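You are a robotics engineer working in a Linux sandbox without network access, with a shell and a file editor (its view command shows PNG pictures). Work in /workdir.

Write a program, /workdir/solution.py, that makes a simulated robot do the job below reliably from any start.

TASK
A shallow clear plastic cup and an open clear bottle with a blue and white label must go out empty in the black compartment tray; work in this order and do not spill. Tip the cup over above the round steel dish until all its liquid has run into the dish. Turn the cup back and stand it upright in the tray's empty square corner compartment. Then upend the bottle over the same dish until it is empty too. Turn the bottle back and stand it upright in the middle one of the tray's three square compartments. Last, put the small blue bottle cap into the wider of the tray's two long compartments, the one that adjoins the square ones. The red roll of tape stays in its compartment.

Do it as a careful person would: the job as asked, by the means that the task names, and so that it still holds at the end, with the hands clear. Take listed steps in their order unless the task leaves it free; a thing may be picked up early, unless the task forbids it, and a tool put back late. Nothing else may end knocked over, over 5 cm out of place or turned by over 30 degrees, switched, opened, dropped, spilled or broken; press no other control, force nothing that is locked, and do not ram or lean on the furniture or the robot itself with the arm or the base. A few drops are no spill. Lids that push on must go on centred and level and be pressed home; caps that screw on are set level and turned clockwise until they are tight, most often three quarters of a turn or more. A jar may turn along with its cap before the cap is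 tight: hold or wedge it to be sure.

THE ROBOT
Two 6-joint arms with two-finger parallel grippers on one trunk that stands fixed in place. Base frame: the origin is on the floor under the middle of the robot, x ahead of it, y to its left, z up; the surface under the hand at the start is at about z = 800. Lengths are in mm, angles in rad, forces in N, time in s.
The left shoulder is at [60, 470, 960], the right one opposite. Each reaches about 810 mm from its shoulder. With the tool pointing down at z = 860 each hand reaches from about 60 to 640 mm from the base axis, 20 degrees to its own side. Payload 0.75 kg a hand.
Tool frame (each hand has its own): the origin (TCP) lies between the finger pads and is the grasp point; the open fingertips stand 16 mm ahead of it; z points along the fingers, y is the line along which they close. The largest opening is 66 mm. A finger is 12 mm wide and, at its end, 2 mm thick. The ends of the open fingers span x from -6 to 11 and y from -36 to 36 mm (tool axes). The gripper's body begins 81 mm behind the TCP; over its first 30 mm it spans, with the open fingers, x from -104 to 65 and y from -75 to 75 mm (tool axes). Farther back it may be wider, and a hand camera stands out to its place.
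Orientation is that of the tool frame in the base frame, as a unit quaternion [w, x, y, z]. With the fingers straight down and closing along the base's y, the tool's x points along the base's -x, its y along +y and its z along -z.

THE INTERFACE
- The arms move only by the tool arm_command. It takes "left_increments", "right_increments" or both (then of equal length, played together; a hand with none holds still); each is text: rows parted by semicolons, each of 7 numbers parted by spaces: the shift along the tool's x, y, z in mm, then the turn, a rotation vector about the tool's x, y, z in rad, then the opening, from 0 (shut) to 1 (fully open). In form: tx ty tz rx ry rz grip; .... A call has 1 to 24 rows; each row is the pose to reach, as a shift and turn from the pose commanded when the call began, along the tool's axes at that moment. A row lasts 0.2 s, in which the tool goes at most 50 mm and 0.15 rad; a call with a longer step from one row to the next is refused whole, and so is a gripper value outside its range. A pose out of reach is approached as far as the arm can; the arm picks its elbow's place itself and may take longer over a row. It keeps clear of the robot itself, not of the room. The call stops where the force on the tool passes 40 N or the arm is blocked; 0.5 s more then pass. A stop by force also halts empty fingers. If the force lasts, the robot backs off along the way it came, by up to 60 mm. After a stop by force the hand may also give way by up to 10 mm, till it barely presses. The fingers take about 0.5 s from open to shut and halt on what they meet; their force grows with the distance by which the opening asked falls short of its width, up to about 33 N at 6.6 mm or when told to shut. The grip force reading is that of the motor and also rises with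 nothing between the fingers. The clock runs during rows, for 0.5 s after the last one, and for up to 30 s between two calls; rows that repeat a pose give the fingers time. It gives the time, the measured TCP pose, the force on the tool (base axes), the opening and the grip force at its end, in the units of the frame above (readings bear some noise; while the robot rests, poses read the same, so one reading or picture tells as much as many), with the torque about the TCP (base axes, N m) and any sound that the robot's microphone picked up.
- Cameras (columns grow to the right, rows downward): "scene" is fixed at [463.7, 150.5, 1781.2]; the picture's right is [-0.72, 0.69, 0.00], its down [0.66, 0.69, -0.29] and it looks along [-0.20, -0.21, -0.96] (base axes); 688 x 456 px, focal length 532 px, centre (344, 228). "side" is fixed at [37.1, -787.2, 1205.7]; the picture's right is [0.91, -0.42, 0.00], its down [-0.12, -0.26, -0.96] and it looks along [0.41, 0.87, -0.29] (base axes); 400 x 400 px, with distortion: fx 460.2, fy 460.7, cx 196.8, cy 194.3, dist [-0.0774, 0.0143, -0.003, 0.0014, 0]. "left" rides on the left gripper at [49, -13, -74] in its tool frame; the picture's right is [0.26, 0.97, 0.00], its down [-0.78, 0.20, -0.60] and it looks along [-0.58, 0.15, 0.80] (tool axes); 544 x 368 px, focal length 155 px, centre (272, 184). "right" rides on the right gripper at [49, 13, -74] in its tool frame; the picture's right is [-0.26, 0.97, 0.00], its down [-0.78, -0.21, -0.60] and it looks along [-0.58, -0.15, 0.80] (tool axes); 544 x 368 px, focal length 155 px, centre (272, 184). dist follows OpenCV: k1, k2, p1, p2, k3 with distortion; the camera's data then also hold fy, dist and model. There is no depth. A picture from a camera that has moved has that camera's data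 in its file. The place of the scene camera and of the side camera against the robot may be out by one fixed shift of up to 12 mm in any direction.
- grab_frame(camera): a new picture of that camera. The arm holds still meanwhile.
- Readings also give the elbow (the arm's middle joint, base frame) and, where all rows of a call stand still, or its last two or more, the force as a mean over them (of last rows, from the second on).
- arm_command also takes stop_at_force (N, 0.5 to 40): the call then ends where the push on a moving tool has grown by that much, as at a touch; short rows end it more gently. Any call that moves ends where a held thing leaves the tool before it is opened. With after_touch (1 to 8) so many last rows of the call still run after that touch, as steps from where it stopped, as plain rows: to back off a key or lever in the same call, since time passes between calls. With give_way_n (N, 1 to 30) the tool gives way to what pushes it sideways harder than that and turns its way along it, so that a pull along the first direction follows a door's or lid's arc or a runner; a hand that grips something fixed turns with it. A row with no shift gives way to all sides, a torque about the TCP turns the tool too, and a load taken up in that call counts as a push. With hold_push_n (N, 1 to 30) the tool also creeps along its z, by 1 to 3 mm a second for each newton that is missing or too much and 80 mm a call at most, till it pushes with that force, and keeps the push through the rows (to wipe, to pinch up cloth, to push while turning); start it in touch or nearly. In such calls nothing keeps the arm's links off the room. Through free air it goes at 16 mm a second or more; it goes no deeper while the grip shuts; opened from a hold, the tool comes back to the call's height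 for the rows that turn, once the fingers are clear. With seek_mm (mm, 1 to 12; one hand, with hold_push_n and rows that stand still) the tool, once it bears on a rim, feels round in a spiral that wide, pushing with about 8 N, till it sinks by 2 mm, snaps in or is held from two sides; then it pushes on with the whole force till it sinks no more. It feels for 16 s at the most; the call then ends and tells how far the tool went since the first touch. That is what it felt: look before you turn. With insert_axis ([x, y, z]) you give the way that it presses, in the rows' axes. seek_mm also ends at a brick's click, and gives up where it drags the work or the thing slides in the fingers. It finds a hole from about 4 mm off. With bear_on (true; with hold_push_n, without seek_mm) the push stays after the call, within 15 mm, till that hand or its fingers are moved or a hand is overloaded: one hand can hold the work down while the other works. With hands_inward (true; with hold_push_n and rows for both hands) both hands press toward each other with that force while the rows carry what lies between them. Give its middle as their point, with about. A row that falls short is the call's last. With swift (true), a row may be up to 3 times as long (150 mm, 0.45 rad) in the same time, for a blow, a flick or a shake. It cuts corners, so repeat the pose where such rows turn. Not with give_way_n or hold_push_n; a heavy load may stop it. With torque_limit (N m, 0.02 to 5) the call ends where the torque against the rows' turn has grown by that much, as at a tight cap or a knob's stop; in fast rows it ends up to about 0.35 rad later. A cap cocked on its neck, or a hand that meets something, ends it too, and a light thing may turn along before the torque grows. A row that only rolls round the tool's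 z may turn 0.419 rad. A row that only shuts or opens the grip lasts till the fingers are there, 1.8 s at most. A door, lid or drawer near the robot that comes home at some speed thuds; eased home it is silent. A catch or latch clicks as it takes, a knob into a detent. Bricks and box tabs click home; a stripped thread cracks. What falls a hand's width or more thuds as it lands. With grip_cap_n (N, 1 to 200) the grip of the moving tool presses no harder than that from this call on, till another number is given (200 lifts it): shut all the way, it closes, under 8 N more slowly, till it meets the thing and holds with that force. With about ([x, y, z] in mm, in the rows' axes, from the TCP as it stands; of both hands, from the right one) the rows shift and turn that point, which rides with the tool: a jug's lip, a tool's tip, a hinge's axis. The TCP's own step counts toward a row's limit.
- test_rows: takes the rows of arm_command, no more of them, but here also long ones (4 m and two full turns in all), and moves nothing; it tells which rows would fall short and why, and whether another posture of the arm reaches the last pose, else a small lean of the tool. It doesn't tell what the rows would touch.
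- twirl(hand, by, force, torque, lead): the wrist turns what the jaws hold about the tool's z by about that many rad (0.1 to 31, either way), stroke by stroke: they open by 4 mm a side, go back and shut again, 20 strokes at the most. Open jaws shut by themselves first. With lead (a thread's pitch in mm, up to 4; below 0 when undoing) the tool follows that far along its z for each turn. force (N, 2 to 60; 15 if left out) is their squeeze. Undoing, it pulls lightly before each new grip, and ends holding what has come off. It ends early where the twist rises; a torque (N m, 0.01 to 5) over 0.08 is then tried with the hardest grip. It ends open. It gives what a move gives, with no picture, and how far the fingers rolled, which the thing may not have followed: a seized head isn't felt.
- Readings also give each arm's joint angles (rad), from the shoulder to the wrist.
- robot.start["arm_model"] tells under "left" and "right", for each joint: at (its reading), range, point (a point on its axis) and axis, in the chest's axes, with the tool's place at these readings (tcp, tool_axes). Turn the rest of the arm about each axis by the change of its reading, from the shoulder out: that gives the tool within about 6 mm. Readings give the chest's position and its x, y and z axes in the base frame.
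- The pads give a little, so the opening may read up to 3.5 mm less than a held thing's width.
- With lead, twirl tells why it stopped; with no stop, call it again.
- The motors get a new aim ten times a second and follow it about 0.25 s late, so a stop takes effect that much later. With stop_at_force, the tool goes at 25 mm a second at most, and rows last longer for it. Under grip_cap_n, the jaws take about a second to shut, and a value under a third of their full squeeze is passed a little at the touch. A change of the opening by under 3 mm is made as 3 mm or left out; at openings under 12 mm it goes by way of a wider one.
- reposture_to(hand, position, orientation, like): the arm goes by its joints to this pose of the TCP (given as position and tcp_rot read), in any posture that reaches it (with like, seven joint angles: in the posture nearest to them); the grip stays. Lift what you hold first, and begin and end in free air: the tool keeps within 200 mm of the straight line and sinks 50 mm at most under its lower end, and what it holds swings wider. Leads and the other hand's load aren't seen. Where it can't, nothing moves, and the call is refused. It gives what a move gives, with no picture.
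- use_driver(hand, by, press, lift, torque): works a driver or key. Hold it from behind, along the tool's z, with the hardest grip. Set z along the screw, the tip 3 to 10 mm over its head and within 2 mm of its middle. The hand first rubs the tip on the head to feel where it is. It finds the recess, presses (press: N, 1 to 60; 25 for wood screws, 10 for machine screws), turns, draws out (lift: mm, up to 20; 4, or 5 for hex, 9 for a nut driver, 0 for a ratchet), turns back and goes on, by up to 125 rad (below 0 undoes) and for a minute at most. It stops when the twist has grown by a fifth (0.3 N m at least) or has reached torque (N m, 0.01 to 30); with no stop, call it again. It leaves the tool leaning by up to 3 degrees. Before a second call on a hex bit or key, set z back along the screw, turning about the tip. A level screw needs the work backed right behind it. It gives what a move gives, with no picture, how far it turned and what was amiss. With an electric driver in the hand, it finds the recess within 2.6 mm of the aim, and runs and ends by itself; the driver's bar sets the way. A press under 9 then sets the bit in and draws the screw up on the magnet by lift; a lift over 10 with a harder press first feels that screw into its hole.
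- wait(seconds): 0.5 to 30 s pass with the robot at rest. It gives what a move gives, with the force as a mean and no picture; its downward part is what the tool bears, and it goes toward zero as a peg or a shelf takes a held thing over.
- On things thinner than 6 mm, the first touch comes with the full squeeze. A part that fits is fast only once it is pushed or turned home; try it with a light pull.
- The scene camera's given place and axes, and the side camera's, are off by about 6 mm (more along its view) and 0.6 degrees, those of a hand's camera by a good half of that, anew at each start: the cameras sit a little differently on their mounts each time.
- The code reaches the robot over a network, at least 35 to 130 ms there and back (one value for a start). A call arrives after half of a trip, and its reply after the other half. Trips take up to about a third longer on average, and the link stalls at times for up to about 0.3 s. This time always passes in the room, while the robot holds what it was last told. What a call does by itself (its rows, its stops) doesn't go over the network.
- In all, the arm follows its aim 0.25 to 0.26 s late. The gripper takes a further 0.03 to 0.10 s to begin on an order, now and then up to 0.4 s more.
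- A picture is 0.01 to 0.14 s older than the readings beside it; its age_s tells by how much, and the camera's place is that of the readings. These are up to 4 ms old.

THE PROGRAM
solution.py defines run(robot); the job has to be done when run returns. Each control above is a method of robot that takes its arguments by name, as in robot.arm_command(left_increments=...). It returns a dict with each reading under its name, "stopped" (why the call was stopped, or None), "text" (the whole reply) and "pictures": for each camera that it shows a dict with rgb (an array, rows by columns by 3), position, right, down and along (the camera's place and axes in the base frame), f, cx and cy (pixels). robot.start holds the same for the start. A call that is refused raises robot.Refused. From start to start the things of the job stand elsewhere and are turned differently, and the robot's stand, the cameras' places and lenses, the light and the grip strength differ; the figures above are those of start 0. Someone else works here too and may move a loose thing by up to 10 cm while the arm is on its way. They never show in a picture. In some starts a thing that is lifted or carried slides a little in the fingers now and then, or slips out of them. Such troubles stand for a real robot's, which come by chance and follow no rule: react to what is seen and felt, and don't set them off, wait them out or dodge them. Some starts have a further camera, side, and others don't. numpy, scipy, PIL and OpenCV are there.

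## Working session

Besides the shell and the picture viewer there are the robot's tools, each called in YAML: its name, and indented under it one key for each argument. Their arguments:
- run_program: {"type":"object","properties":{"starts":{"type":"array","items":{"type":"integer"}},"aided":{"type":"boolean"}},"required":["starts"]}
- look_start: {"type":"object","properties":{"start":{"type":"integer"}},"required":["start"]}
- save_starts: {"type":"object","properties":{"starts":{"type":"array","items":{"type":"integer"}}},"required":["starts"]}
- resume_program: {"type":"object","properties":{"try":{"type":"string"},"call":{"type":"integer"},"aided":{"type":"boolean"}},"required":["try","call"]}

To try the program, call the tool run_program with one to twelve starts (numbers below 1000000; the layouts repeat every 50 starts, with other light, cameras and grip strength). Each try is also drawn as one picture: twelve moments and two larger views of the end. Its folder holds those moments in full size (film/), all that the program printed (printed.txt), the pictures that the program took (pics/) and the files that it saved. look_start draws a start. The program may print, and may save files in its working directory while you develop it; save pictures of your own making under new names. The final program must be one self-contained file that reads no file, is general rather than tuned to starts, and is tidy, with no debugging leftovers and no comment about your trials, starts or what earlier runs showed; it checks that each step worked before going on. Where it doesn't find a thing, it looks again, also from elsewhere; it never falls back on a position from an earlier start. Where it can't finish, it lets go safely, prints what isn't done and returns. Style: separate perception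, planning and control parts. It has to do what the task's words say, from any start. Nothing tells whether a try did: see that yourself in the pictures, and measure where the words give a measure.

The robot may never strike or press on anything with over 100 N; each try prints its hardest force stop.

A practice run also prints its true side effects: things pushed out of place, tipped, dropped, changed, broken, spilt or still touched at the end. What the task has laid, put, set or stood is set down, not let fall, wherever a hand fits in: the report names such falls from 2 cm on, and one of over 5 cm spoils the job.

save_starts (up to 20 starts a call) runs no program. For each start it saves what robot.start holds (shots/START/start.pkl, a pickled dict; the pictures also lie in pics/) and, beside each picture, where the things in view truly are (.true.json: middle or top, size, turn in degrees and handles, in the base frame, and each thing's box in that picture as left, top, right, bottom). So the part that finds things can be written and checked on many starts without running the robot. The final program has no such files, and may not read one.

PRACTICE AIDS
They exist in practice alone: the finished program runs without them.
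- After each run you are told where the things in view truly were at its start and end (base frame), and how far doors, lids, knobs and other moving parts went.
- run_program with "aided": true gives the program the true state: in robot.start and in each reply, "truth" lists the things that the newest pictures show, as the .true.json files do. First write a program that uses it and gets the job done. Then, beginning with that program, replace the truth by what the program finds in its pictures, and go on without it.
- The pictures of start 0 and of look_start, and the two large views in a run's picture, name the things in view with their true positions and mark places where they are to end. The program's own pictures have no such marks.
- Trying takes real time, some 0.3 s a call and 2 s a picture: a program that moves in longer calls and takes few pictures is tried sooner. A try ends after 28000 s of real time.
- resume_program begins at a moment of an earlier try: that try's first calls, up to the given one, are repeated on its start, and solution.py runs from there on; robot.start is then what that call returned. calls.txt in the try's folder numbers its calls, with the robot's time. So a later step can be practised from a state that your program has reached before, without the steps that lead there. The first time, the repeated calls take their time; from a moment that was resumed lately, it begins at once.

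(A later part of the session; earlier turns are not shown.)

```bash
cd /workdir; ls; ls dev src; cat solution.py | head -60; cat dev/rows8.py | head -30; wc -l src/*.py
```

```text
dev
pics
runs
shots
solution.py
src
start0
dev:
a1.py
a10.py
a11.py
a12.py
a13.py
a2.py
a3.py
a4.py
a5.py
a6.py
a7.py
a8.py
a9.py
bm.py
build.sh
c1.py
c2.py
c3.py
cal0.pkl
cal1.pkl
calib.py
calib2.py
cq.py
crop.py
d0.txt
d1.py
d1.txt
d2.py
df.py
e1.py
e10.py
e11.py
e12.py
e13.py
e2.py
e3.py
e4.py
e5.py
e6.py
e7.py
e8.py
e9.py
ed.py
faults.py
fit0.py
hs.py
ih.py
inj.py
k1.py
lg.py
lib0.py
m1.png
m2.png
m3.png
mont.py
ms.py
ms2.py
o5.pkl
off.py
opt.py
pics.py
pl1.py
pl2.py
poses1.pkl
poses2.pkl
pr.py
rows8.py
rp.py
s1.py
sh.py
sl.py
sq.py
src_012
tab.py
tl.py
tl2.py
wrap.py
zm.py

src:
p1_kin.py
p2_shapes.py
p3_percept.py
p4_find.py
p5_eyes.py
p6_plan.py
p7_control.py
p8_job.py
R={38: '-15.12318 -1.72396 -17.51775 0.00777 -0.03779 -0.02644 0.00000; -11.32488 0.59251 -10.58882 0.00680 -0.02328 -0.06151 0.00000; -13.75670 1.32563 -10.95515 0.01070 -0.02454 -0.10837 0.00000; -8.49646 1.62255 -2.83676 0.01074 -0.00274 -0.16474 0.00000; -20.34315 4.09397 -11.79035 0.02205 -0.02978 -0.24025 0.00000; -23.94164 6.03993 -12.19359 0.02925 -0.03449 -0.31523 0.00000; -27.13186 8.19441 -12.53480 0.03637 -0.03997 -0.38613 0.00000; -35.78162 11.20208 -20.01405 0.04798 -0.06302 -0.44917 0.00000; -32.28530 12.90953 -18.77045 0.05088 -0.05792 -0.49351 0.00000; -33.58445 14.15946 -18.95651 0.05529 -0.06195 -0.52712 0.00000; -28.47111 14.15328 -11.95143 0.05324 -0.04810 -0.55056 0.00000; -28.47111 14.15328 -11.95143 0.05324 -0.04810 -0.55056 0.00000', 39: '-2.90029 0.23546 -5.20212 0.00933 -0.01059 -0.03097 0.00000; -4.33099 1.06044 -5.55924 0.01417 -0.01444 -0.06031 0.00000; -5.83577 1.93367 -5.94591 0.01930 -0.01842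 -0.09095 0.00000; -7.44650 2.87491 -6.37223 0.02484 -0.02259 -0.12354 0.00000; -9.24869 4.08700 -6.70051 0.03148 -0.02994 -0.15294 0.00000; -10.77440 5.18357 -7.00475 0.04084 -0.03683 -0.19010 0.00000; -12.42529 6.38340 -7.38175 0.05135 -0.04402 -0.23060 0.00000; -14.16744 7.78601 -7.83631 0.06350 -0.05199 -0.27462 0.00000; -15.86762 9.76437 -8.36964 0.07871 -0.06289 -0.31913 0.00000; -17.45134 11.75052 -9.06581 0.09652 -0.07277 -0.37004 0.00000; -18.93168 13.81612 -9.74062 0.11283 -0.08281 -0.41476 0.00000; -20.11121 15.79955 -10.28086 0.12652 -0.09256 -0.44896 0.00000; -20.91395 17.58817 -10.94066 0.14262 -0.10013 -0.48504 0.00000; -21.22855 19.14349 -11.72073 0.16104 -0.10480 -0.52285 0.00000; -20.10846 19.48461 -12.16468 0.17849 -0.10062 -0.55530 0.00000; -19.11951 19.58530 -12.50091 0.19391 -0.09742 -0.57566 0.00000; -18.85024 20.15867 -12.95681 0.20878 -0.09826 -0.59728 0.00000; -19.28719 21.36200 -13.50220 0.22233 -0.10333 -0.62002 0.00000; -20.36630 23.34070 -14.10406 0.23375 -0.11262 -0.64369 0.00000; -21.97551 26.21320 -14.73035 0.24228 -0.12590 -0.66805 0.00000; -23.54425 30.12245 -15.50469 0.25767 -0.14130 -0.70436 0.00000; -24.03547 33.32002 -16.66026 0.28421 -0.15194 -0.73847 0.00000; -23.70780 35.66617 -18.07734 0.31420 -0.15563 -0.77955 0.00000; -22.99179 38.23656 -19.76368 0.35088 -0.15714 -0.82641 0.00000', 40: '-1.92185 9.08977 0.01634 0.03164 0.00419 -0.06895 0.00000; -4.68403 11.15268 -3.92291 0.07680 0.00977 -0.13504 0.00000; -5.61516 22.60380 -2.69662 0.10281 0.01970 -0.19894 0.00000; -8.12038 24.99018 -6.42256 0.14557 0.02872 -0.25839 0.00000; -10.54905 27.79706 -9.06170 0.18650 0.03935 -0.31298 0.00000; -12.74687 30.56867 -11.69423 0.22499 0.05132 -0.36400 0.00000; -14.62882 33.05943 -14.77164 0.26068 0.06436 -0.41204 0.00000; -16.37879 35.68394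 -16.44705 0.29327 0.07792 -0.45438 0.00000; -17.94735 38.17685 -18.07163 0.32312 0.09159 -0.49322 0.00000; -19.33795 40.45460 -19.95341 0.35043 0.10509 -0.52922 0.00000; -20.57977 42.53104 -22.00262 0.37539 0.11825 -0.56250 0.00000; -21.64709 44.60317 -22.79038 0.39796 0.13156 -0.59184 0.00000; -22.60907 46.58797 -23.47346 0.41864 0.14446 -0.61881 0.00000; -23.49777 48.46960 -24.30970 0.43780 0.15687 -0.64406 0.00000; -24.33317 50.27304 -25.27336 0.45581 0.16893 -0.66801 0.00000; -25.13516 52.02922 -26.35594 0.47303 0.18079 -0.69109 0.00000; -25.92390 53.77391 -27.56498 0.48985 0.19269 -0.71379 0.00000; -25.92390 53.77391 -27.56498 0.48985 0.19269 -0.71379 0.00000', 41: '5.09758 -8.14749 2.28382 0.02070 0.01330 0.01435 0.00000; 5.09758 -8.14749 2.28382 0.02070 0.01330 0.01435 0.00000; 5.09758 -8.14749 2.28382 0.02070 0.01330 0.01435 0.00000; 5.09758 -8.14749 2.28382 0.02070 0.01330 0.01435 0.00000; 5.09758 -8.14749 2.28382 0.02070 0.01330 0.01435 0.00000; 5.09758 -8.14749 2.28382 0.02070 0.01330 0.01435 0.00000; 5.09758 -8.14749 2.28382 0.02070 0.01330 0.01435 0.00000; 5.09758 -8.14749 2.28382 0.02070 0.01330 0.01435 0.00000; 5.09758 -8.14749 2.28382 0.02070 0.01330 0.01435 0.00000; 5.09758 -8.14749 2.28382 0.02070 0.01330 0.01435 0.00000; 5.09758 -8.14749 2.28382 0.02070 0.01330 0.01435 0.00000; 5.09758 -8.14749 2.28382 0.02070 0.01330 0.01435 0.00000; 5.09758 -8.14749 2.28382 0.02070 0.01330 0.01435 0.00000; 5.09758 -8.14749 2.28382 0.02070 0.01330 0.01435 0.00000; 5.09758 -8.14749 2.28382 0.02070 0.01330 0.01435 0.00000', 44: '4.61633 -9.97229 2.06752 0.01392 -0.00048 0.01899 0.00000; 6.32466 -12.67354 6.11055 0.00527 -0.00880 0.04626 0.00000; 7.74560 -13.01038 8.01066 -0.01030 -0.02087 0.07082 0.00000; 9.26692 -13.39708 9.81918 -0.02667 -0.03322 0.09619 0.00000; 10.91649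 -13.84111 11.53266 -0.04410 -0.04594 0.12263 0.00000; 12.72396 -14.35054 13.13500 -0.06281 -0.05913 0.15039 0.00000; 14.33772 -14.46055 15.55909 -0.08350 -0.07214 0.18073 0.00000; 16.00179 -14.43152 18.35506 -0.10615 -0.08527 0.21335 0.00000; 17.93198 -14.48822 21.06580 -0.13081 -0.09876 0.24789 0.00000; 20.17576 -14.64306 23.63454 -0.15768 -0.11250 0.28437 0.00000; 22.36098 -14.54450 26.67679 -0.18721 -0.12609 0.32412 0.00000; 24.40718 -14.06954 30.43685 -0.21974 -0.13914 0.36764 0.00000; 26.93785 -13.69767 33.97077 -0.25513 -0.15161 0.41311 0.00000; 29.64216 -13.20661 37.53624 -0.29327 -0.16310 0.46116 0.00000; 31.81981 -12.08076 41.84400 -0.33382 -0.17302 0.51318 0.00000; 34.69650 -10.97241 45.79030 -0.37773 -0.18072 0.56656 0.00000; 37.03250 -9.43526 49.98637 -0.42311 -0.18690 0.62369 0.00000; 35.65525 -0.38748 53.74232 -0.48674 -0.19134 0.67971 0.00000; 33.31931 9.09042 56.38349 -0.54588 -0.19401 0.72830 0.00000; 33.96467 9.97220 58.69998 -0.57484 -0.19590 0.76781 0.00000; 35.65622 11.54689 60.87022 -0.60657 -0.19159 0.80576 0.00000; 38.51321 13.79528 62.91875 -0.64006 -0.18023 0.84178 0.00000; 41.48685 16.40742 64.02623 -0.65947 -0.16234 0.86018 0.00000; 43.50730 18.45251 64.89682 -0.67879 -0.15029 0.87890 0.00000', 45: '1.72500 -0.63747 0.81056 -0.01389 0.00624 0.02413 0.00000; 2.41056 -1.13201 1.54808 -0.02849 0.00751 0.04835 0.00000; 2.04853 -1.66060 2.21276 -0.04302 0.00376 0.07244 0.00000; 1.27238 -2.42258 2.99162 -0.05852 -0.00240 0.10128 0.00000; 2.88537 -3.32186 4.28644 -0.07962 0.00197 0.14505 0.00000; 5.24018 -4.20696 5.39852 -0.09982 0.01079 0.18970 0.00000; 8.40177 -5.05724 6.42813 -0.12012 0.02376 0.23844 0.00000; 12.14238 -5.61643 7.70681 -0.14671 0.03822 0.31177 0.00000; 16.01795 -5.93424 8.63674 -0.17014 0.05423 0.38294 0.00000; 19.39937 -5.67491 9.25755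 -0.18909 0.06808 0.45773 0.00000; 22.92781 -5.20969 9.63983 -0.20514 0.08270 0.52439 0.00000; 26.07774 -4.32432 9.78182 -0.21743 0.09533 0.59148 0.00000; 29.18272 -3.38305 9.81051 -0.22793 0.10802 0.65227 0.00000; 34.05732 3.02436 9.35906 -0.24352 0.12644 0.71118 0.00000; 36.67650 4.23945 9.15322 -0.24975 0.13709 0.76549 0.00000; 36.97471 1.85390 3.29385 -0.24605 0.13869 0.81567 0.00000; 42.71383 11.23581 8.20465 -0.26337 0.16078 0.86524 0.00000; 41.06875 4.60709 2.72880 -0.25214 0.15424 0.90785 0.00000; 42.81772 5.59474 2.59605 -0.25103 0.15934 0.94945 0.00000; 44.36684 7.01124 2.32319 -0.25229 0.16499 0.98819 0.00000; 45.80451 8.32687 2.06118 -0.25337 0.17034 1.02441 0.00000; 47.08215 9.63858 1.82123 -0.25417 0.17517 1.05849 0.00000; 48.18401 11.00845 1.60823 -0.25465 0.17938 1.09085 0.00000; 49.23909 12.31257 1.39879 -0.25503 0.18348 1.12185 0.00000', 46: '-4.64972 0.09181 -6.34649 0.00003 -0.01621 0.02671 0.00000; 3.12512 -0.77372 0.36436 -0.00400 0.00180 0.05996 0.00000; 3.12512 -0.77372 0.36436 -0.00400 0.00180 0.05996 0.00000'}
def run(robot):
    for i in (44,45,46): robot.arm_command(left_increments=R[i])
    robot.grab_frame(camera="left")
    robot.wait(seconds=25)
R={38: '-15.12318 -1.72396 -17.51775 0.00777 -0.03779 -0.02644 0.00000; -11.32488 0.59251 -10.58882 0.00680 -0.02328 -0.06151 0.00000; -13.75670 1.32563 -10.95515 0.01070 -0.02454 -0.10837 0.00000; -8.49646 1.62255 -2.83676 0.01074 -0.00274 -0.16474 0.00000; -20.34315 4.09397 -11.79035 0.02205 -0.02978 -0.24025 0.00000; -23.94164 6.03993 -12.19359 0.02925 -0.03449 -0.31523 0.00000; -27.13186 8.19441 -12.53480 0.03637 -0.03997 -0.38613 0.00000; -35.78162 11.20208 -20.01405 0.04798 -0.06302 -0.44917 0.00000; -32.28530 12.90953 -18.77045 0.05088 -0.05792 -0.49351 0.00000; -33.58445 14.15946 -18.95651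 0.05529 -0.06195 -0.52712 0.00000; -28.47111 14.15328 -11.95143 0.05324 -0.04810 -0.55056 0.00000; -28.47111 14.15328 -11.95143 0.05324 -0.04810 -0.55056 0.00000', 39: '-2.90029 0.23546 -5.20212 0.00933 -0.01059 -0.03097 0.00000; -4.33099 1.06044 -5.55924 0.01417 -0.01444 -0.06031 0.00000; -5.83577 1.93367 -5.94591 0.01930 -0.01842 -0.09095 0.00000; -7.44650 2.87491 -6.37223 0.02484 -0.02259 -0.12354 0.00000; -9.24869 4.08700 -6.70051 0.03148 -0.02994 -0.15294 0.00000; -10.77440 5.18357 -7.00475 0.04084 -0.03683 -0.19010 0.00000; -12.42529 6.38340 -7.38175 0.05135 -0.04402 -0.23060 0.00000; -14.16744 7.78601 -7.83631 0.06350 -0.05199 -0.27462 0.00000; -15.86762 9.76437 -8.36964 0.07871 -0.06289 -0.31913 0.00000; -17.45134 11.75052 -9.06581 0.09652 -0.07277 -0.37004 0.00000; -18.93168 13.81612 -9.74062 0.11283 -0.08281 -0.41476 0.00000; -20.11121 15.79955 -10.28086 0.12652 -0.09256 -0.44896 0.00000; -20.91395 17.58817 -10.94066 0.14262 -0.10013 -0.48504 0.00000; -21.22855 19.14349 -11.72073 0.16104 -0.10480 -0.52285 0.00000; -20.10846 19.48461 -12.16468 0.17849 -0.10062 -0.55530 0.00000; -19.11951 19.58530 -12.50091 0.19391 -0.09742 -0.57566 0.00000; -18.85024 20.15867 -12.95681 0.20878 -0.09826 -0.59728 0.00000; -19.28719 21.36200 -13.50220 0.22233 -0.10333 -0.62002 0.00000; -20.36630 23.34070 -14.10406 0.23375 -0.11262 -0.64369 0.00000; -21.97551 26.21320 -14.73035 0.24228 -0.12590 -0.66805 0.00000; -23.54425 30.12245 -15.50469 0.25767 -0.14130 -0.70436 0.00000; -24.03547 33.32002 -16.66026 0.28421 -0.15194 -0.73847 0.00000; -23.70780 35.66617 -18.07734 0.31420 -0.15563 -0.77955 0.00000; -22.99179 38.23656 -19.76368 0.35088 -0.15714 -0.82641 0.00000', 40: '-1.92185 9.08977 0.01634 0.03164 0.00419 -0.06895 0.00000; -4.68403 11.15268 -3.92291 0.07680 0.00977 -0.13504 0.00000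; -5.61516 22.60380 -2.69662 0.10281 0.01970 -0.19894 0.00000; -8.12038 24.99018 -6.42256 0.14557 0.02872 -0.25839 0.00000; -10.54905 27.79706 -9.06170 0.18650 0.03935 -0.31298 0.00000; -12.74687 30.56867 -11.69423 0.22499 0.05132 -0.36400 0.00000; -14.62882 33.05943 -14.77164 0.26068 0.06436 -0.41204 0.00000; -16.37879 35.68394 -16.44705 0.29327 0.07792 -0.45438 0.00000; -17.94735 38.17685 -18.07163 0.32312 0.09159 -0.49322 0.00000; -19.33795 40.45460 -19.95341 0.35043 0.10509 -0.52922 0.00000; -20.57977 42.53104 -22.00262 0.37539 0.11825 -0.56250 0.00000; -21.64709 44.60317 -22.79038 0.39796 0.13156 -0.59184 0.00000; -22.60907 46.58797 -23.47346 0.41864 0.14446 -0.61881 0.00000; -23.49777 48.46960 -24.30970 0.43780 0.15687 -0.64406 0.00000; -24.33317 50.27304 -25.27336 0.45581 0.16893 -0.66801 0.00000; -25.13516 52.02922 -26.35594 0.47303 0.18079 -0.69109 0.00000; -25.92390 53.77391 -27.56498 0.48985 0.19269 -0.71379 0.00000; -25.92390 53.77391 -27.56498 0.48985 0.19269 -0.71379 0.00000', 41: '5.09758 -8.14749 2.28382 0.02070 0.01330 0.01435 0.00000; 5.09758 -8.14749 2.28382 0.02070 0.01330 0.01435 0.00000; 5.09758 -8.14749 2.28382 0.02070 0.01330 0.01435 0.00000; 5.09758 -8.14749 2.28382 0.02070 0.01330 0.01435 0.00000; 5.09758 -8.14749 2.28382 0.02070 0.01330 0.01435 0.00000; 5.09758 -8.14749 2.28382 0.02070 0.01330 0.01435 0.00000; 5.09758 -8.14749 2.28382 0.02070 0.01330 0.01435 0.00000; 5.09758 -8.14749 2.28382 0.02070 0.01330 0.01435 0.00000; 5.09758 -8.14749 2.28382 0.02070 0.01330 0.01435 0.00000; 5.09758 -8.14749 2.28382 0.02070 0.01330 0.01435 0.00000; 5.09758 -8.14749 2.28382 0.02070 0.01330 0.01435 0.00000; 5.09758 -8.14749 2.28382 0.02070 0.01330 0.01435 0.00000; 5.09758 -8.14749 2.28382 0.02070 0.01330 0.01435 0.00000; 5.09758 -8.14749 2.28382 0.02070 0.01330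 0.01435 0.00000; 5.09758 -8.14749 2.28382 0.02070 0.01330 0.01435 0.00000', 44: '4.61633 -9.97229 2.06752 0.01392 -0.00048 0.01899 0.00000; 6.32466 -12.67354 6.11055 0.00527 -0.00880 0.04626 0.00000; 7.74560 -13.01038 8.01066 -0.01030 -0.02087 0.07082 0.00000; 9.26692 -13.39708 9.81918 -0.02667 -0.03322 0.09619 0.00000; 10.91649 -13.84111 11.53266 -0.04410 -0.04594 0.12263 0.00000; 12.72396 -14.35054 13.13500 -0.06281 -0.05913 0.15039 0.00000; 14.33772 -14.46055 15.55909 -0.08350 -0.07214 0.18073 0.00000; 16.00179 -14.43152 18.35506 -0.10615 -0.08527 0.21335 0.00000; 17.93198 -14.48822 21.06580 -0.13081 -0.09876 0.24789 0.00000; 20.17576 -14.64306 23.63454 -0.15768 -0.11250 0.28437 0.00000; 22.36098 -14.54450 26.67679 -0.18721 -0.12609 0.32412 0.00000; 24.40718 -14.06954 30.43685 -0.21974 -0.13914 0.36764 0.00000; 26.93785 -13.69767 33.97077 -0.25513 -0.15161 0.41311 0.00000; 29.64216 -13.20661 37.53624 -0.29327 -0.16310 0.46116 0.00000; 31.81981 -12.08076 41.84400 -0.33382 -0.17302 0.51318 0.00000; 34.69650 -10.97241 45.79030 -0.37773 -0.18072 0.56656 0.00000; 37.03250 -9.43526 49.98637 -0.42311 -0.18690 0.62369 0.00000; 35.65525 -0.38748 53.74232 -0.48674 -0.19134 0.67971 0.00000; 33.31931 9.09042 56.38349 -0.54588 -0.19401 0.72830 0.00000; 33.96467 9.97220 58.69998 -0.57484 -0.19590 0.76781 0.00000; 35.65622 11.54689 60.87022 -0.60657 -0.19159 0.80576 0.00000; 38.51321 13.79528 62.91875 -0.64006 -0.18023 0.84178 0.00000; 41.48685 16.40742 64.02623 -0.65947 -0.16234 0.86018 0.00000; 43.50730 18.45251 64.89682 -0.67879 -0.15029 0.87890 0.00000', 45: '1.72500 -0.63747 0.81056 -0.01389 0.00624 0.02413 0.00000; 2.41056 -1.13201 1.54808 -0.02849 0.00751 0.04835 0.00000; 2.04853 -1.66060 2.21276 -0.04302 0.00376 0.07244 0.00000; 1.27238 -2.42258 2.99162 -0.05852 -0.00240 0.10128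 0.00000; 2.88537 -3.32186 4.28644 -0.07962 0.00197 0.14505 0.00000; 5.24018 -4.20696 5.39852 -0.09982 0.01079 0.18970 0.00000; 8.40177 -5.05724 6.42813 -0.12012 0.02376 0.23844 0.00000; 12.14238 -5.61643 7.70681 -0.14671 0.03822 0.31177 0.00000; 16.01795 -5.93424 8.63674 -0.17014 0.05423 0.38294 0.00000; 19.39937 -5.67491 9.25755 -0.18909 0.06808 0.45773 0.00000; 22.92781 -5.20969 9.63983 -0.20514 0.08270 0.52439 0.00000; 26.07774 -4.32432 9.78182 -0.21743 0.09533 0.59148 0.00000; 29.18272 -3.38305 9.81051 -0.22793 0.10802 0.65227 0.00000; 34.05732 3.02436 9.35906 -0.24352 0.12644 0.71118 0.00000; 36.67650 4.23945 9.15322 -0.24975 0.13709 0.76549 0.00000; 36.97471 1.85390 3.29385 -0.24605 0.13869 0.81567 0.00000; 42.71383 11.23581 8.20465 -0.26337 0.16078 0.86524 0.00000; 41.06875 4.60709 2.72880 -0.25214 0.15424 0.90785 0.00000; 42.81772 5.59474 2.59605 -0.25103 0.15934 0.94945 0.00000; 44.36684 7.01124 2.32319 -0.25229 0.16499 0.98819 0.00000; 45.80451 8.32687 2.06118 -0.25337 0.17034 1.02441 0.00000; 47.08215 9.63858 1.82123 -0.25417 0.17517 1.05849 0.00000; 48.18401 11.00845 1.60823 -0.25465 0.17938 1.09085 0.00000; 49.23909 12.31257 1.39879 -0.25503 0.18348 1.12185 0.00000', 46: '-4.64972 0.09181 -6.34649 0.00003 -0.01621 0.02671 0.00000; 3.12512 -0.77372 0.36436 -0.00400 0.00180 0.05996 0.00000; 3.12512 -0.77372 0.36436 -0.00400 0.00180 0.05996 0.00000'}
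  228 src/p1_kin.py
  181 src/p2_shapes.py
  314 src/p3_percept.py
   88 src/p4_find.py
  145 src/p5_eyes.py
  398 src/p6_plan.py
  115 src/p7_control.py
  353 src/p8_job.py
 1822 total
```

```bash
cd /workdir; cat src/p6_plan.py src/p7_control.py
```

```text
# ======================================================================================
# Planning
# ======================================================================================

def ball_ring(radius, height, size):
    return np.c_[ring(radius, height, None, 8).points, np.full(8, size)]


# The things as upright posts (radius, height) to keep clear of, and as balls while they are held.
POSTS = {"cup": [(40, 34)], "bottle": [(28, 108), (20, 124), (14, 148)], "dish": [(45, 36)], "cap": [(14, 16)]}
BODIES = {"cup": np.r_[ball_ring(33, 26, 8), ball_ring(24, 7, 7)],
          "bottle": np.r_[ball_ring(20, 8, 8), balls_along(30 * Z, 97 * Z, 28, 4), balls_along(124 * Z, 138 * Z, 13, 2)],
          "cap": ball_ring(7, 8, 8)}
TRAY_BOX, PLINTH_BOX = np.array([85, 120, 35]), np.array([195, 700, 845])
IDLE_ARM_BALLS = (balls_along(0 * X, FOREARM * X, 60, 4), balls_along(-110 * Z, -25 * Z, [110, 65], 2))
SAFE_CLEARANCE, LEAST_CLEARANCE = 25.0, 6.0

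# The posture of an idle arm, and those from which a hand's camera looks down on the bench.
PARK = np.array([0, -0.3, 1.7, 0, 1.5, 0])
LOOKOUTS = np.array([[0.2, 0.1, 1.4, 0, 1.9, 0], [0.7, 0.25, 1.2, 0, 1.9, 0], [1.0, 0.45, 0.95, 0, 1.9, 0]])

# A grip: the thing's pose in the tool frame, the stations of the approach in the thing's frame, and the jaws' opening.
Grip = namedtuple("Grip", "name thing approach gap")
Choice = namedtuple("Choice", "cost joints tool")


class Obstacles:
    """What one arm has to keep clear of, as flat-topped posts and boxes."""

    def __init__(self, estimate, hand, other_joints=PARK):
        self.hand = hand
        names, posts = ["bench"], [(0, 0, 1e4, estimate.frame("bench")[2, 3])]
        for name, shape in POSTS.items():
            if estimate.stands(name):
                x, y, z = estimate.frame(name)[:3, 3]
                names += [name] * len(shape)
                posts += [(x, y, radius, z + height) for radius, height in shape]
        for frame, balls in zip(arm_frames(other_hand(hand), other_joints)[1:], IDLE_ARM_BALLS):
            names += ["arm"] * len(balls)
            posts += [(x, y, radius, z + radius) for x, y, z, radius in moved_balls(frame, balls)]
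        self.posts, self.boxes = np.array(posts), [(np.eye(4), PLINTH_BOX)]
        self.tray = estimate.frame("tray") if estimate.stands("tray") else None
        if self.tray is not None:
            self.boxes.append((self.tray, TRAY_BOX))
        self.names = np.array(names + ["plinth", "tray"][:len(self.boxes)])
        self.tops = np.r_[self.posts[:, 3], [frame[2, 3] + box[2] for frame, box in self.boxes]]

    def without(self, name):
        rest = copy.copy(self)
        rest.tops = np.where(self.names == name, 0, self.tops)
        return rest

    def gaps(self, balls):
        """Level distances from the balls' centres to the obstacles."""
        gaps = [np.hypot(balls[..., :1] - self.posts[:, 0], balls[..., 1:2] - self.posts[:, 1]) - self.posts[:, 2]]
        for frame, box in self.boxes:
            outside = np.abs((balls[..., :2] - frame[:2, 3]) @ frame[:2, :2]) - box[:2]
            gaps.append(np.linalg.norm(np.maximum(outside, 0), axis=-1, keepdims=True))
        return np.maximum(np.concatenate(gaps, -1), 0)

    def clearance(self, balls, but=()):
        above, gaps = balls[..., 2:3] - self.tops, self.gaps(balls)
        distances = np.where(gaps > 0, np.hypot(gaps, np.maximum(above, 0)), above) - balls[..., 3:]
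        return distances[..., ~np.isin(self.names, but)].min((-1, -2))

    def lift(self, balls, margin):
        """How far the balls have to rise to be clear by the margin."""
        room = (balls[..., 3:] + margin) ** 2 - self.gaps(balls) ** 2
        return np.where(room > 0, self.tops + np.sqrt(np.abs(room)) - balls[..., 2:3], -np.inf).max((-1, -2))

    def arm_clearance(self, joints, tip_balls, but=()):
        """The clearance of the whole arm. What is at its tip (tool frame) may touch the obstacles in `but`."""
        arm = arm_balls(self.hand, joints)[..., len(UPPER_ARM_BALLS):, :]
        return np.minimum(self.clearance(arm), self.clearance(moved_balls(forward(self.hand, joints), tip_balls), but))


def tip_balls(gap, name=None, thing=None):
    """The fingers, with what they hold."""
    return finger_balls(gap) if name is None else np.r_[finger_balls(gap), moved_balls(thing, BODIES[name])]


def posture_cost(joints):
    """Postures near a joint's limit, or with a rolled forearm, cost more."""
    room = np.minimum(joints - JOINT_LOW, JOINT_HIGH - joints)
    return np.sum(np.maximum(1 - room / 0.3, 0) ** 2, -1) + 0.3 * joints[..., 3] ** 2 + 0.03 * joints[..., 5] ** 2


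def clearance_cost(clearance):
    return np.where(clearance < LEAST_CLEARANCE, np.inf, 3 * np.maximum(1 - clearance / SAFE_CLEARANCE, 0) ** 2)


def solve_paths(hand, tools):
    """Joint angles along each row of tool poses, and which rows the arm can follow."""
    joints = [solve(hand, tools[:, 0])]
    for k in range(1, tools.shape[1]):
        joints.append(solve(hand, tools[:, k], joints[-1]))
    joints = np.stack(joints, 1)
    return joints, in_range(joints).all(1) & (np.abs(np.diff(joints, axis=1)).max((1, 2)) < 0.7)


def cheapest(obstacles, tools, tips, but, extra=0.0, precise=False):
    """Of rows of tool poses, the one that the arm follows best. Precise moves want a bent wrist."""
    joints, possible = solve_paths(obstacles.hand, tools)
    extra = extra + precise * 0.5 * np.maximum(1 - np.abs(joints[..., 4]).min(1) / 0.3, 0) ** 2
    costs = np.where(possible, posture_cost(joints).max(1) + extra, np.inf)
    for batch in np.array_split(np.argsort(costs)[:possible.sum()], 1 + possible.sum() // 100):
        if len(batch):
            costs[batch] += clearance_cost(obstacles.arm_clearance(joints[batch], tips, but).min(1))
    best = costs.argmin()
    return Choice(costs[best], joints[best], tools[best])


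ALL_ROUND = np.radians(np.arange(-180, 180, 2))


def spun(feet, spins):
    return pose(feet, about(Z, spins))


CUP_SLOPE, CUP_PINCH = np.radians(14), np.array([36.5, 29])
PAD_MIDDLE, FINGERTIP = np.array([3.0, 0, 6]), np.array([5.0, 0, 17.5])


def grips(name):
    """The ways to hold a thing. In each the tool heads along the thing's x."""
    if name == "cup":
        for side, pitch in itertools.product((1, -1), np.radians([40, 47, 55, 63])):
            lean = about(X, -side * CUP_SLOPE)
            axes = lean @ tool_axes(0, pitch)
            tool = pose(side * CUP_PINCH[0] * Y + CUP_PINCH[1] * Z - axes @ PAD_MIDDLE, axes)
            yield Grip((name, side, pitch), inverse(tool), np.array([[-45, 0, 55], [0, 0, 32], [0, 0, 0]]) @ lean.T, 32.0)
    elif name == "bottle":
        for pitch in np.radians([12, 17, 23]):
            axes = tool_axes(0, pitch)
            yield Grip((name, pitch), inverse(pose(85 * Z + axes @ [-2, 0, 5], axes)), np.outer([-75, -42, 0], X), FULL_GAP)
    else:
        for pitch in np.radians([98, 90, 82, 74, 67, 60]):
            axes = tool_axes(0, pitch)
            yield Grip((name, pitch), inverse(pose(8 * Z - axes @ [4, 0, 11], axes)), np.array([[-20, 0, 60], [0, 0, 30], [0, 0, 0]]), 54.0)


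# The fingers press from this height above the cup's floor, and aim this far below it: the soft arm limits the force.
PRESS_FROM, PRESS_BEYOND = 12.0, 6.0


def presses():
    """The ways to bring the shut fingers just above the cup's floor."""
    for pitch in np.radians([90, 80, 70, 62]):
        axes = tool_axes(0, pitch)
        tool = pose([25 * np.cos(pitch), 0, PRESS_FROM] - axes @ FINGERTIP, axes)
        yield Grip(("press", pitch), inverse(tool), np.array([[-20, 0, 70], [0, 0, 35], [0, 0, 0]]), 0.0)


WIDTHS = {"cup": 3.2, "bottle": 51.0, "cap": 25.0}
RELEASE_GAPS = {"cup": 13.0, "bottle": FULL_GAP, "cap": 36.0}


def finger_lifts(tools, gap, index):
    """How far tool poses (tray frame) have to rise for the fingers to reach into none but this compartment."""
    fingers = apply(tools, finger_points(gap))
    return np.where(compartment(fingers, 1.0) == index, 0, TRAY_TOP + 1 - fingers[..., 2]).max(-1).clip(0)


def plan_pick(obstacles, name, frame, grip):
    """From which side to take a thing at this pose: the postures at the stations of the approach."""
    tools = frame @ spun(np.zeros(3), ALL_ROUND)[:, None] @ pose(grip.approach) @ inverse(grip.thing)
    touched, costs, to_tray = (name, "bench"), 0.0, inverse(obstacles.tray)
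    index = compartment((to_tray @ frame)[:3, 3], -3)
    if index >= 0:
        lifts = finger_lifts(to_tray @ tools[:, -1], grip.gap, index)
        touched, costs = (*touched, "tray"), np.where(lifts < 6, (lifts / 3) ** 2, np.inf)
    return cheapest(obstacles, tools, tip_balls(grip.gap), touched, costs, precise=True)


def goal_compartment(name, tape_end):
    return {"cup": 1 - tape_end, "bottle": 1, "cap": 3}[name]


def tray_goals(name, tray, tape_end, thing):
    """The poses in which a held thing may be let go in its compartment, and their costs.

    Each is as low as the opening fingers can get between the walls.
    """
    index = goal_compartment(name, tape_end)
    foot = np.r_[OPENINGS[index].mean(0), TRAY_FLOOR]
    if name == "cap":
        goals = np.array([spun(foot + [0, y, CAP[0, 0] * abs(lean)], spin) @ pose(rotation=about(Y, lean))
                          for lean in (0, -0.11, 0.11, -0.22, 0.22, 0.32) for y in range(-72, 73, 12) for spin in (0, np.pi)])
    else:
        goals = spun(foot + ([2, 0, 0] if name == "bottle" else [2, 2 * tape_end, 0]), ALL_ROUND)
    lifts = finger_lifts(goals @ inverse(thing), RELEASE_GAPS[name], index)
    low = lifts < max(MOST_DROP, lifts.min() + 2)
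    return (tray @ shifted(goals, lifts[:, None] * Z))[low], (2 * tilt(goals) + (lifts / 12) ** 2)[low]


def bench_goals(spots):
    goals = spun(spots[:, None], ALL_ROUND[::4]).reshape(-1, 4, 4)
    return goals, np.zeros(len(goals))


def in_compartment(name, place, tape_end):
    """Whether a thing at this pose in the tray's frame stands upright where it belongs."""
    inside = compartment(place[:3, 3], 0.6 * POSTS[name][0][0]) == goal_compartment(name, tape_end)
    return bool(inside and place[2, 3] < TRAY_FLOOR + 8 and tilt(place) < 0.2)


HOVER, MOST_DROP = 46.0, 16.0


def plan_place(obstacles, name, goals, costs, thing):
    """How to set a held thing down: the postures above the goal, halfway and at the goal."""
    if not len(goals):
        return Choice(np.inf, None, None)
    tools = pose(np.array([1, 0.5, 0])[:, None] * HOVER * Z) @ goals[:, None] @ inverse(thing)
    return cheapest(obstacles, tools, finger_balls(RELEASE_GAPS[name]), ("tray", "bench"), costs, precise=True)


# For pouring: the mouth (radius, height), how far past the dish's middle its lip is held, and the tilts at
# which the liquid may begin to run and has run out. From the cup it also runs back along the wall's outside.
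Pour = namedtuple("Pour", "mouth lead runs_from runs_to")
POURS = {"cup": Pour((39.5, 33), 9.0, np.radians(25), np.radians(85)),
         "bottle": Pour((10.5, 148), -14.0, np.radians(85), np.radians(135))}
FULL_TILTS = {"cup": np.radians([115, 103]), "bottle": np.radians([150, 138])}
POUR_SPEEDS = {"cup": 0.8, "bottle": 0.3}
POUR_STEPS = 16


def pour_orientations(thing, full_tilt):
    """Rows of tool orientations that tip the held thing from upright to the full tilt."""
    upright, axis = thing[:3, :3].T, thing[:3, 2]
    pitch, roll = np.arcsin(-upright[2, 2]), np.arctan2(upright[2, 1], -upright[2, 0])
    rolls, shares, rows = np.linspace(0, np.pi, 181), np.linspace(0.05, 1, POUR_STEPS), []
    for end_pitch, way in itertools.product(np.radians(np.arange(-8, 57, 8)), (1, -1)):
        enough = (tool_axes(0, end_pitch, roll + way * rolls) @ axis)[:, 2] < np.cos(full_tilt)
        for swing, dip in itertools.product((-0.6, -0.3, 0, 0.3, 0.6), (0, 0.3)) if enough.any() else ():
            rows.append(tool_axes(swing * (shares - 0.5), pitch + shares * (end_pitch - pitch) + dip * np.sin(np.pi * shares),
                                  roll + shares * way * rolls[enough.argmax()]))
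    return np.array(rows).reshape(-1, POUR_STEPS, 3, 3)


def pour_choice(obstacles, name, dish, thing, full_tilt):
    (radius, height), lead, runs_from, runs_to = POURS[name]
    headings = heading_to(obstacles.hand, dish) + np.radians(np.arange(-90, 91, 15))
    axes = (about(Z, headings)[:, None, None] @ pour_orientations(thing, full_tilt)).reshape(-1, POUR_STEPS, 3, 3)
    held = pose(rotation=axes) @ thing
    up, tilts = held[..., :3, 2], tilt(held)
    ahead = unit(up * [1, 1, 0])
    lips = held[..., :3, 3] + height * up + radius * (up[..., 2:] * ahead - np.sin(tilts)[..., None] * Z)
    tools = pose(dish + (POSTS["dish"][0][1] + 12) * Z + lead * ahead - lips, axes)
    fit = (np.all((tilts < runs_from) | (np.linalg.norm(lips, axis=-1) > 50), 1)
           & in_range(solve(obstacles.hand, shifted(tools, 30 * Z)), 0.25).all(1))
    if not fit.any():
        return Choice(np.inf, None, None)
    tools, runs, tips = tools[fit], ((tilts > runs_from) & (tilts < runs_to))[fit], tip_balls(WIDTHS[name], name, thing)
    lifts = np.array([np.maximum(obstacles.lift(moved_balls(row, GRIPPER_BALLS), 18),
                                 obstacles.lift(moved_balls(row, tips), 11)) for row in tools]).clip(0)
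    steps = np.abs(np.subtract.outer(*[np.arange(POUR_STEPS)] * 2))
    lifts = (lifts[:, None] - 12 * steps).max(-1)
    return cheapest(obstacles, shifted(tools, lifts[..., None] * Z), tips, ("dish",), ((lifts * runs).max(1) / 30) ** 2)


def plan_pour(obstacles, name, dish, thing):
    """A way of tipping that keeps the lip low over the dish, and the fingers out of the stream."""
    choices = [pour_choice(obstacles, name, dish, thing, full_tilt) for full_tilt in FULL_TILTS[name]]
    return min((choice._replace(cost=choice.cost + k) for k, choice in enumerate(choices)), key=lambda choice: choice.cost)


def levelled(hand, paths, axis):
    """The paths, with the wrist turned so that the held thing's lean changes evenly from end to end."""
    probes, paths = np.r_[np.zeros((1, 6)), 1e-3 * np.eye(6)[3:]], paths.copy()
    for _ in range(3):
        leans = (forward(hand, paths[..., None, :] + probes)[..., :3, :3] @ axis)[..., :2]
        slopes = (leans[..., 1:, :] - leans[..., :1, :]) / 1e-3
        miss = leans[..., 0, :] - np.linspace(leans[:, 0, 0], leans[:, -1, 0], paths.shape[1], axis=1)
        square = np.swapaxes(slopes, -1, -2) @ slopes + 0.03 * np.eye(2)
        paths[..., 3:] -= (slopes @ np.linalg.solve(square, miss[..., None]))[..., 0]
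    return paths


def plan_transit(obstacles, start, goal, tips, axis=None):
    """A clear path between two postures, if need be up and over. `axis` (tool frame) is to stay upright."""
    hand = obstacles.hand

    def corners(joints):
        tool = forward(hand, joints)
        inward = unit((SHOULDER[hand] - tool[:3, 3]) * [1, 1, 0])
        return [joints] + [reach(hand, shifted(tool, up * Z + back * inward), joints)
                           for up, back in ((30, 0), (70, 0), (120, 0), (180, 0), (60, 60), (130, 60), (40, -60))]

    paths = np.array([np.r_[np.linspace(start, a, 7)[:-1], np.linspace(a, b, 30), np.linspace(b, goal, 7)[1:]]
                      for a, b in itertools.product(corners(start), corners(goal))])
    if axis is not None:
        paths = levelled(hand, paths, axis)
    tools = forward(hand, paths)
    clearances = obstacles.arm_clearance(paths, tips)
    from_start, from_goal = (apart(tools, tools[:, k, None])[0] for k in (0, -1))
    wanted = np.minimum(np.minimum(clearances[:, :1] + 0.25 * from_start, clearances[:, -1:] + 0.25 * from_goal), 35)
    short = (wanted - clearances).max(1)
    unsafe = ((clearances < np.minimum(wanted - 4, 10)).any(1) | ~in_range(paths[:, 1:-1], 0.1).all(1))
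    if axis is not None:
        leans = np.arccos((tools[..., :3, :3] @ axis)[..., 2].clip(-1, 1))
        unsafe |= leans.max(1) > leans[:, [0, -1]].max(1) + 0.12
    costs = np.where(unsafe, np.inf, apart(tools[:, 1:], tools[:, :-1])[0].sum(1) + 20 * short)
    if np.isinf(costs.min()):
        raise Trouble("no clear way for the %s arm" % hand)
    return paths[costs.argmin()]


Option = namedtuple("Option", "cost obstacles grip")


def placing_options(estimate, name, goals):
    """The hands and grips with which a thing can be set down at one of goals(thing)."""
    options = []
    for hand, grip in itertools.product(HANDS, grips(name)):
        obstacles = Obstacles(estimate, hand).without(name)
        options.append(Option(plan_place(obstacles, name, *goals(grip.thing), grip.thing).cost, obstacles, grip))
    return [option for option in options if np.isfinite(option.cost)]


def with_pick(options, name, frame):
    options = [option._replace(cost=option.cost + plan_pick(option.obstacles, name, frame, option.grip).cost)
               for option in options]
    return [option for option in options if np.isfinite(option.cost)]


def with_pour(options, name, dish):
    options = [option._replace(cost=option.cost + plan_pour(option.obstacles, name, dish, option.grip.thing).cost)
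               for option in options]
    return [option for option in options if np.isfinite(option.cost)]


def tray_options(estimate, name, tape_end):
    return placing_options(estimate, name, lambda thing: tray_goals(name, estimate.frame("tray"), tape_end, thing))


def roomy_spots(estimate, name, spots):
    """Of these spots on the bench, those with room for the thing and the fingers round it."""
    balls = np.c_[spots + 20 * Z, np.zeros(len(spots))][:, None]
    return spots[Obstacles(estimate, HANDS[0]).without(name).clearance(balls, ("bench",)) > POSTS[name][0][0] + 30]


def stopovers(estimate, name, tape_end, spots):
    """Spots near the middle between the arms from which some hand can easily take the thing to the tray."""
    spots, options = roomy_spots(estimate, name, spots), tray_options(estimate, name, tape_end)
    farther = np.max([np.linalg.norm(spots - SHOULDER[hand], axis=1) for hand in HANDS], 0)
    spots = spots[np.argsort(farther)][:48:2]
    costs = np.array([min((option.cost for option in with_pick(options, name, pose(spot))), default=np.inf) for spot in spots])
    return spots[costs < costs.min(initial=np.inf) + 1.5]


def choose_grip(estimate, name, tape_end, full, spots, failures):
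    """The hand and grip that best suit a thing. If neither hand can do it all, those that get it to a stopover.

    A hand and grip that have failed count for less.
    """
    frame = estimate.frame(name)

    def pouring(options):
        return with_pour(options, name, estimate.frame("dish")[:3, 3]) if full else options

    options = pouring(with_pick(tray_options(estimate, name, tape_end), name, frame))
    if not options:
        goals = bench_goals(stopovers(estimate, name, tape_end, spots))
        options = with_pick(placing_options(estimate, name, lambda thing: goals), name, frame)
        options = pouring(options) or options
    if not options:
        raise Trouble("neither hand can bring the %s to the tray" % name)
    best = min(options, key=lambda option: option.cost + failures.count((option.obstacles.hand, option.grip.name)))
    return best.obstacles.hand, best.grip


def choose_press(estimate, failures):
    """The hand and its orientation for pressing the cup home."""
    def cost(hand, press):
        plan = plan_pick(Obstacles(estimate, hand), "cup", estimate.frame("cup"), press)
        return plan.cost + 2 * np.cos(press.name[1]) + failures.count((hand, press.name))
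    return min(itertools.product(HANDS, presses()), key=lambda option: cost(*option))


def aside_posture(obstacles, joints, tips):
    """A little back and up, so that the cameras see what lay under the hand."""
    tool, swerves = forward(obstacles.hand, joints), np.linspace(-1.2, 1.2, 5)
    shifts = 30 * Z - 90 * flat(np.arctan2(tool[1, 2], tool[0, 2]) + swerves)
    postures = np.array([reach(obstacles.hand, shifted(tool, shift), joints) for shift in shifts])
    costs = posture_cost(postures) + clearance_cost(obstacles.arm_clearance(postures, tips)) + np.abs(swerves)
    costs[~in_range(postures, 0.05)] = np.inf
    return postures[costs.argmin()] if np.isfinite(costs.min()) else joints


def waiting_posture(hand, thing):
    """Out of the cameras' way, with the held thing upright."""
    wrist = apply(forward(hand, PARK), -WRIST_TO_TCP * Z[None])[0] + 60 * X
    axes = about(Z, ALL_ROUND) @ thing[:3, :3].T
    joints = solve(hand, pose(wrist + WRIST_TO_TCP * axes[:, :, 2], axes))
    return joints[np.where(in_range(joints), posture_cost(joints), np.inf).argmin()]


# ======================================================================================
# Control
# ======================================================================================

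class Arm:
    """Moves one arm along true joint angles, making up for its offsets, its sag and its friction."""

    SAG = np.array([0, 4.1, 1.4, 15, 9, 0]) * 1e-3          # rad per N m
    DRAG = np.array([3, 0, 0, 2, 3.5, 3.5]) * 1e-3          # rad
    LOAD_DRAG = np.array([0, 3.1, 2.0, 0, 0, 0]) * 1e-3     # rad per N m
    NEAR_ENOUGH = np.array([1, 1, 1.5, 4, 3, 5]) * 1e-3     # rad

    def __init__(self, robot, estimate, hand):
        self.robot, self.estimate, self.hand = robot, estimate, hand
        self.gap, self.trims = FULL_GAP, np.zeros((3, 6))
        # Rows count from the commanded pose, which no reading gives. While adrift, it is known only roughly.
        self.command, self.adrift = self.holding_pose(), True

    @property
    def joints(self):
        return self.estimate.true_joints(self.hand)

    @property
    def tool(self):
        return self.estimate.frame(self.hand)

    @property
    def width(self):
        return self.estimate.gaps[self.hand]

    def call(self, control, command, **arguments):
        """Call one of the robot's controls, which leaves the arm commanded to this pose."""
        try:
            reply = control(**arguments)
        except self.robot.Refused as refusal:
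            raise Trouble("the %s arm refused: %s" % (self.hand, refusal)) from refusal
        self.estimate.note(reply)
        self.command = command
        if reply["stopped"] or "out of reach" in reply["text"]:
            self.command, self.adrift = self.holding_pose(), True
            raise Trouble("the %s arm was stopped: %s" % (self.hand, reply["stopped"] or "out of reach"))

    def reposture(self, joints):
        """Let the robot find its own way through free air to a posture, which also fixes the commanded pose."""
        command = self.commands([joints])[0][0]
        tool = forward(self.hand, command)
        x, y, z, w = Rotation.from_matrix(tool[:3, :3]).as_quat().tolist()
        self.call(self.robot.reposture_to, tool, hand=self.hand, position=tool[:3, 3].tolist(),
                  orientation=[w, x, y, z], like=np.insert(command, 2, 0).tolist())
        self.adrift = False

    def send(self, poses):
        """Command these poses, one to a row, with more rows where a step would be too long."""
        rows = [self.command]
        for aim in poses:
            distance, angle = apart(rows[-1], aim)
            rows += list(blend(rows[-1], aim, np.linspace(0, 1, 2 + int(max(distance / 48, angle / 0.14)))[1:]))
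        for first in range(1, len(rows), 24):
            steps = inverse(self.command) @ np.array(rows[first:first + 24])
            numbers = np.c_[steps[:, :3, 3], turn_vector(steps[:, :3, :3]), np.full(len(steps), self.gap / FULL_GAP)]
            text = "; ".join(" ".join("%.5f" % number for number in row) for row in numbers)
            self.call(self.robot.arm_command, rows[first + len(steps) - 1], **{self.hand + "_increments": text})

    def paced(self, path, speed):
        """The joint angles for each row along a path, with a gentle start and end."""
        tools = forward(self.hand, path)
        distances, angles = apart(tools[1:], tools[:-1])
        rows = np.max([distances / 30, angles / 0.1, np.abs(np.diff(path, axis=0)).max(1) / 0.12], 0) / speed
        marks = np.r_[0, np.cumsum(rows + 1e-6)]
        shares = np.linspace(0, 1, 3 + int(1.3 * marks[-1]))[1:]
        shares = shares - 0.5 * np.sin(2 * np.pi * shares) / (2 * np.pi)
        return np.stack([np.interp(shares * marks[-1], marks, column) for column in path.T], 1)

    def commands(self, aims):
        """The angles to command for these true joint angles, and the way in which each joint moves last."""
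        commands, reached = [], self.joints
        for aim in aims:
            ways = np.where(np.abs(aim - reached) > self.NEAR_ENOUGH, np.sign(aim - reached), 0).astype(int)
            reached = np.where(ways != 0, aim, reached)
            loads = joint_loads(self.hand, aim)
            lead = ways * (self.DRAG + self.LOAD_DRAG * np.abs(loads)) - self.SAG * loads + self.trims[ways, range(6)]
            commands.append(aim - self.estimate.offsets(self.hand) + lead)
        return np.array(commands), ways

    def holding_pose(self):
        """The commanded pose that holds the arm where it is."""
        return forward(self.hand, self.commands([self.joints])[0][0])

    def follow(self, path, speed=1.0, touching=False):
        """Go along a path of joint angles. Unless something is touched, learn from how far short it falls."""
        commands, ways = self.commands(self.paced(np.array([self.joints, *path]), speed))
        self.send(forward(self.hand, np.r_[commands, commands[-1:]]))
        miss = reach(self.hand, forward(self.hand, path[-1]), self.joints) - self.joints
        if np.abs(miss).max() > 0.15:
            raise Trouble("the %s arm didn't get to its aim" % self.hand)
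        if not touching:
            self.trims[ways, range(6)] = np.clip(self.trims[ways, range(6)] + 0.6 * miss * (ways != 0), -0.01, 0.01)

    def go(self, tool, speed=0.4, tolerance=1.6, touching=False):
        """Go straight to a tool pose, and correct until it is reached."""
        for _ in range(1 if touching else 4):
            self.follow(straight_path(self.hand, self.joints, tool)[1:], speed, touching)
            distance, angle = apart(self.tool, tool)
            if distance < tolerance and angle < 0.02 * tolerance:
                break

    def rest(self, seconds=0.2):
        """Hold still, with the joints' friction unloaded."""
        self.send([self.holding_pose()] * round(seconds / 0.2))

    def jaws(self, gap):
        self.gap = gap
        self.rest(1.4)
```

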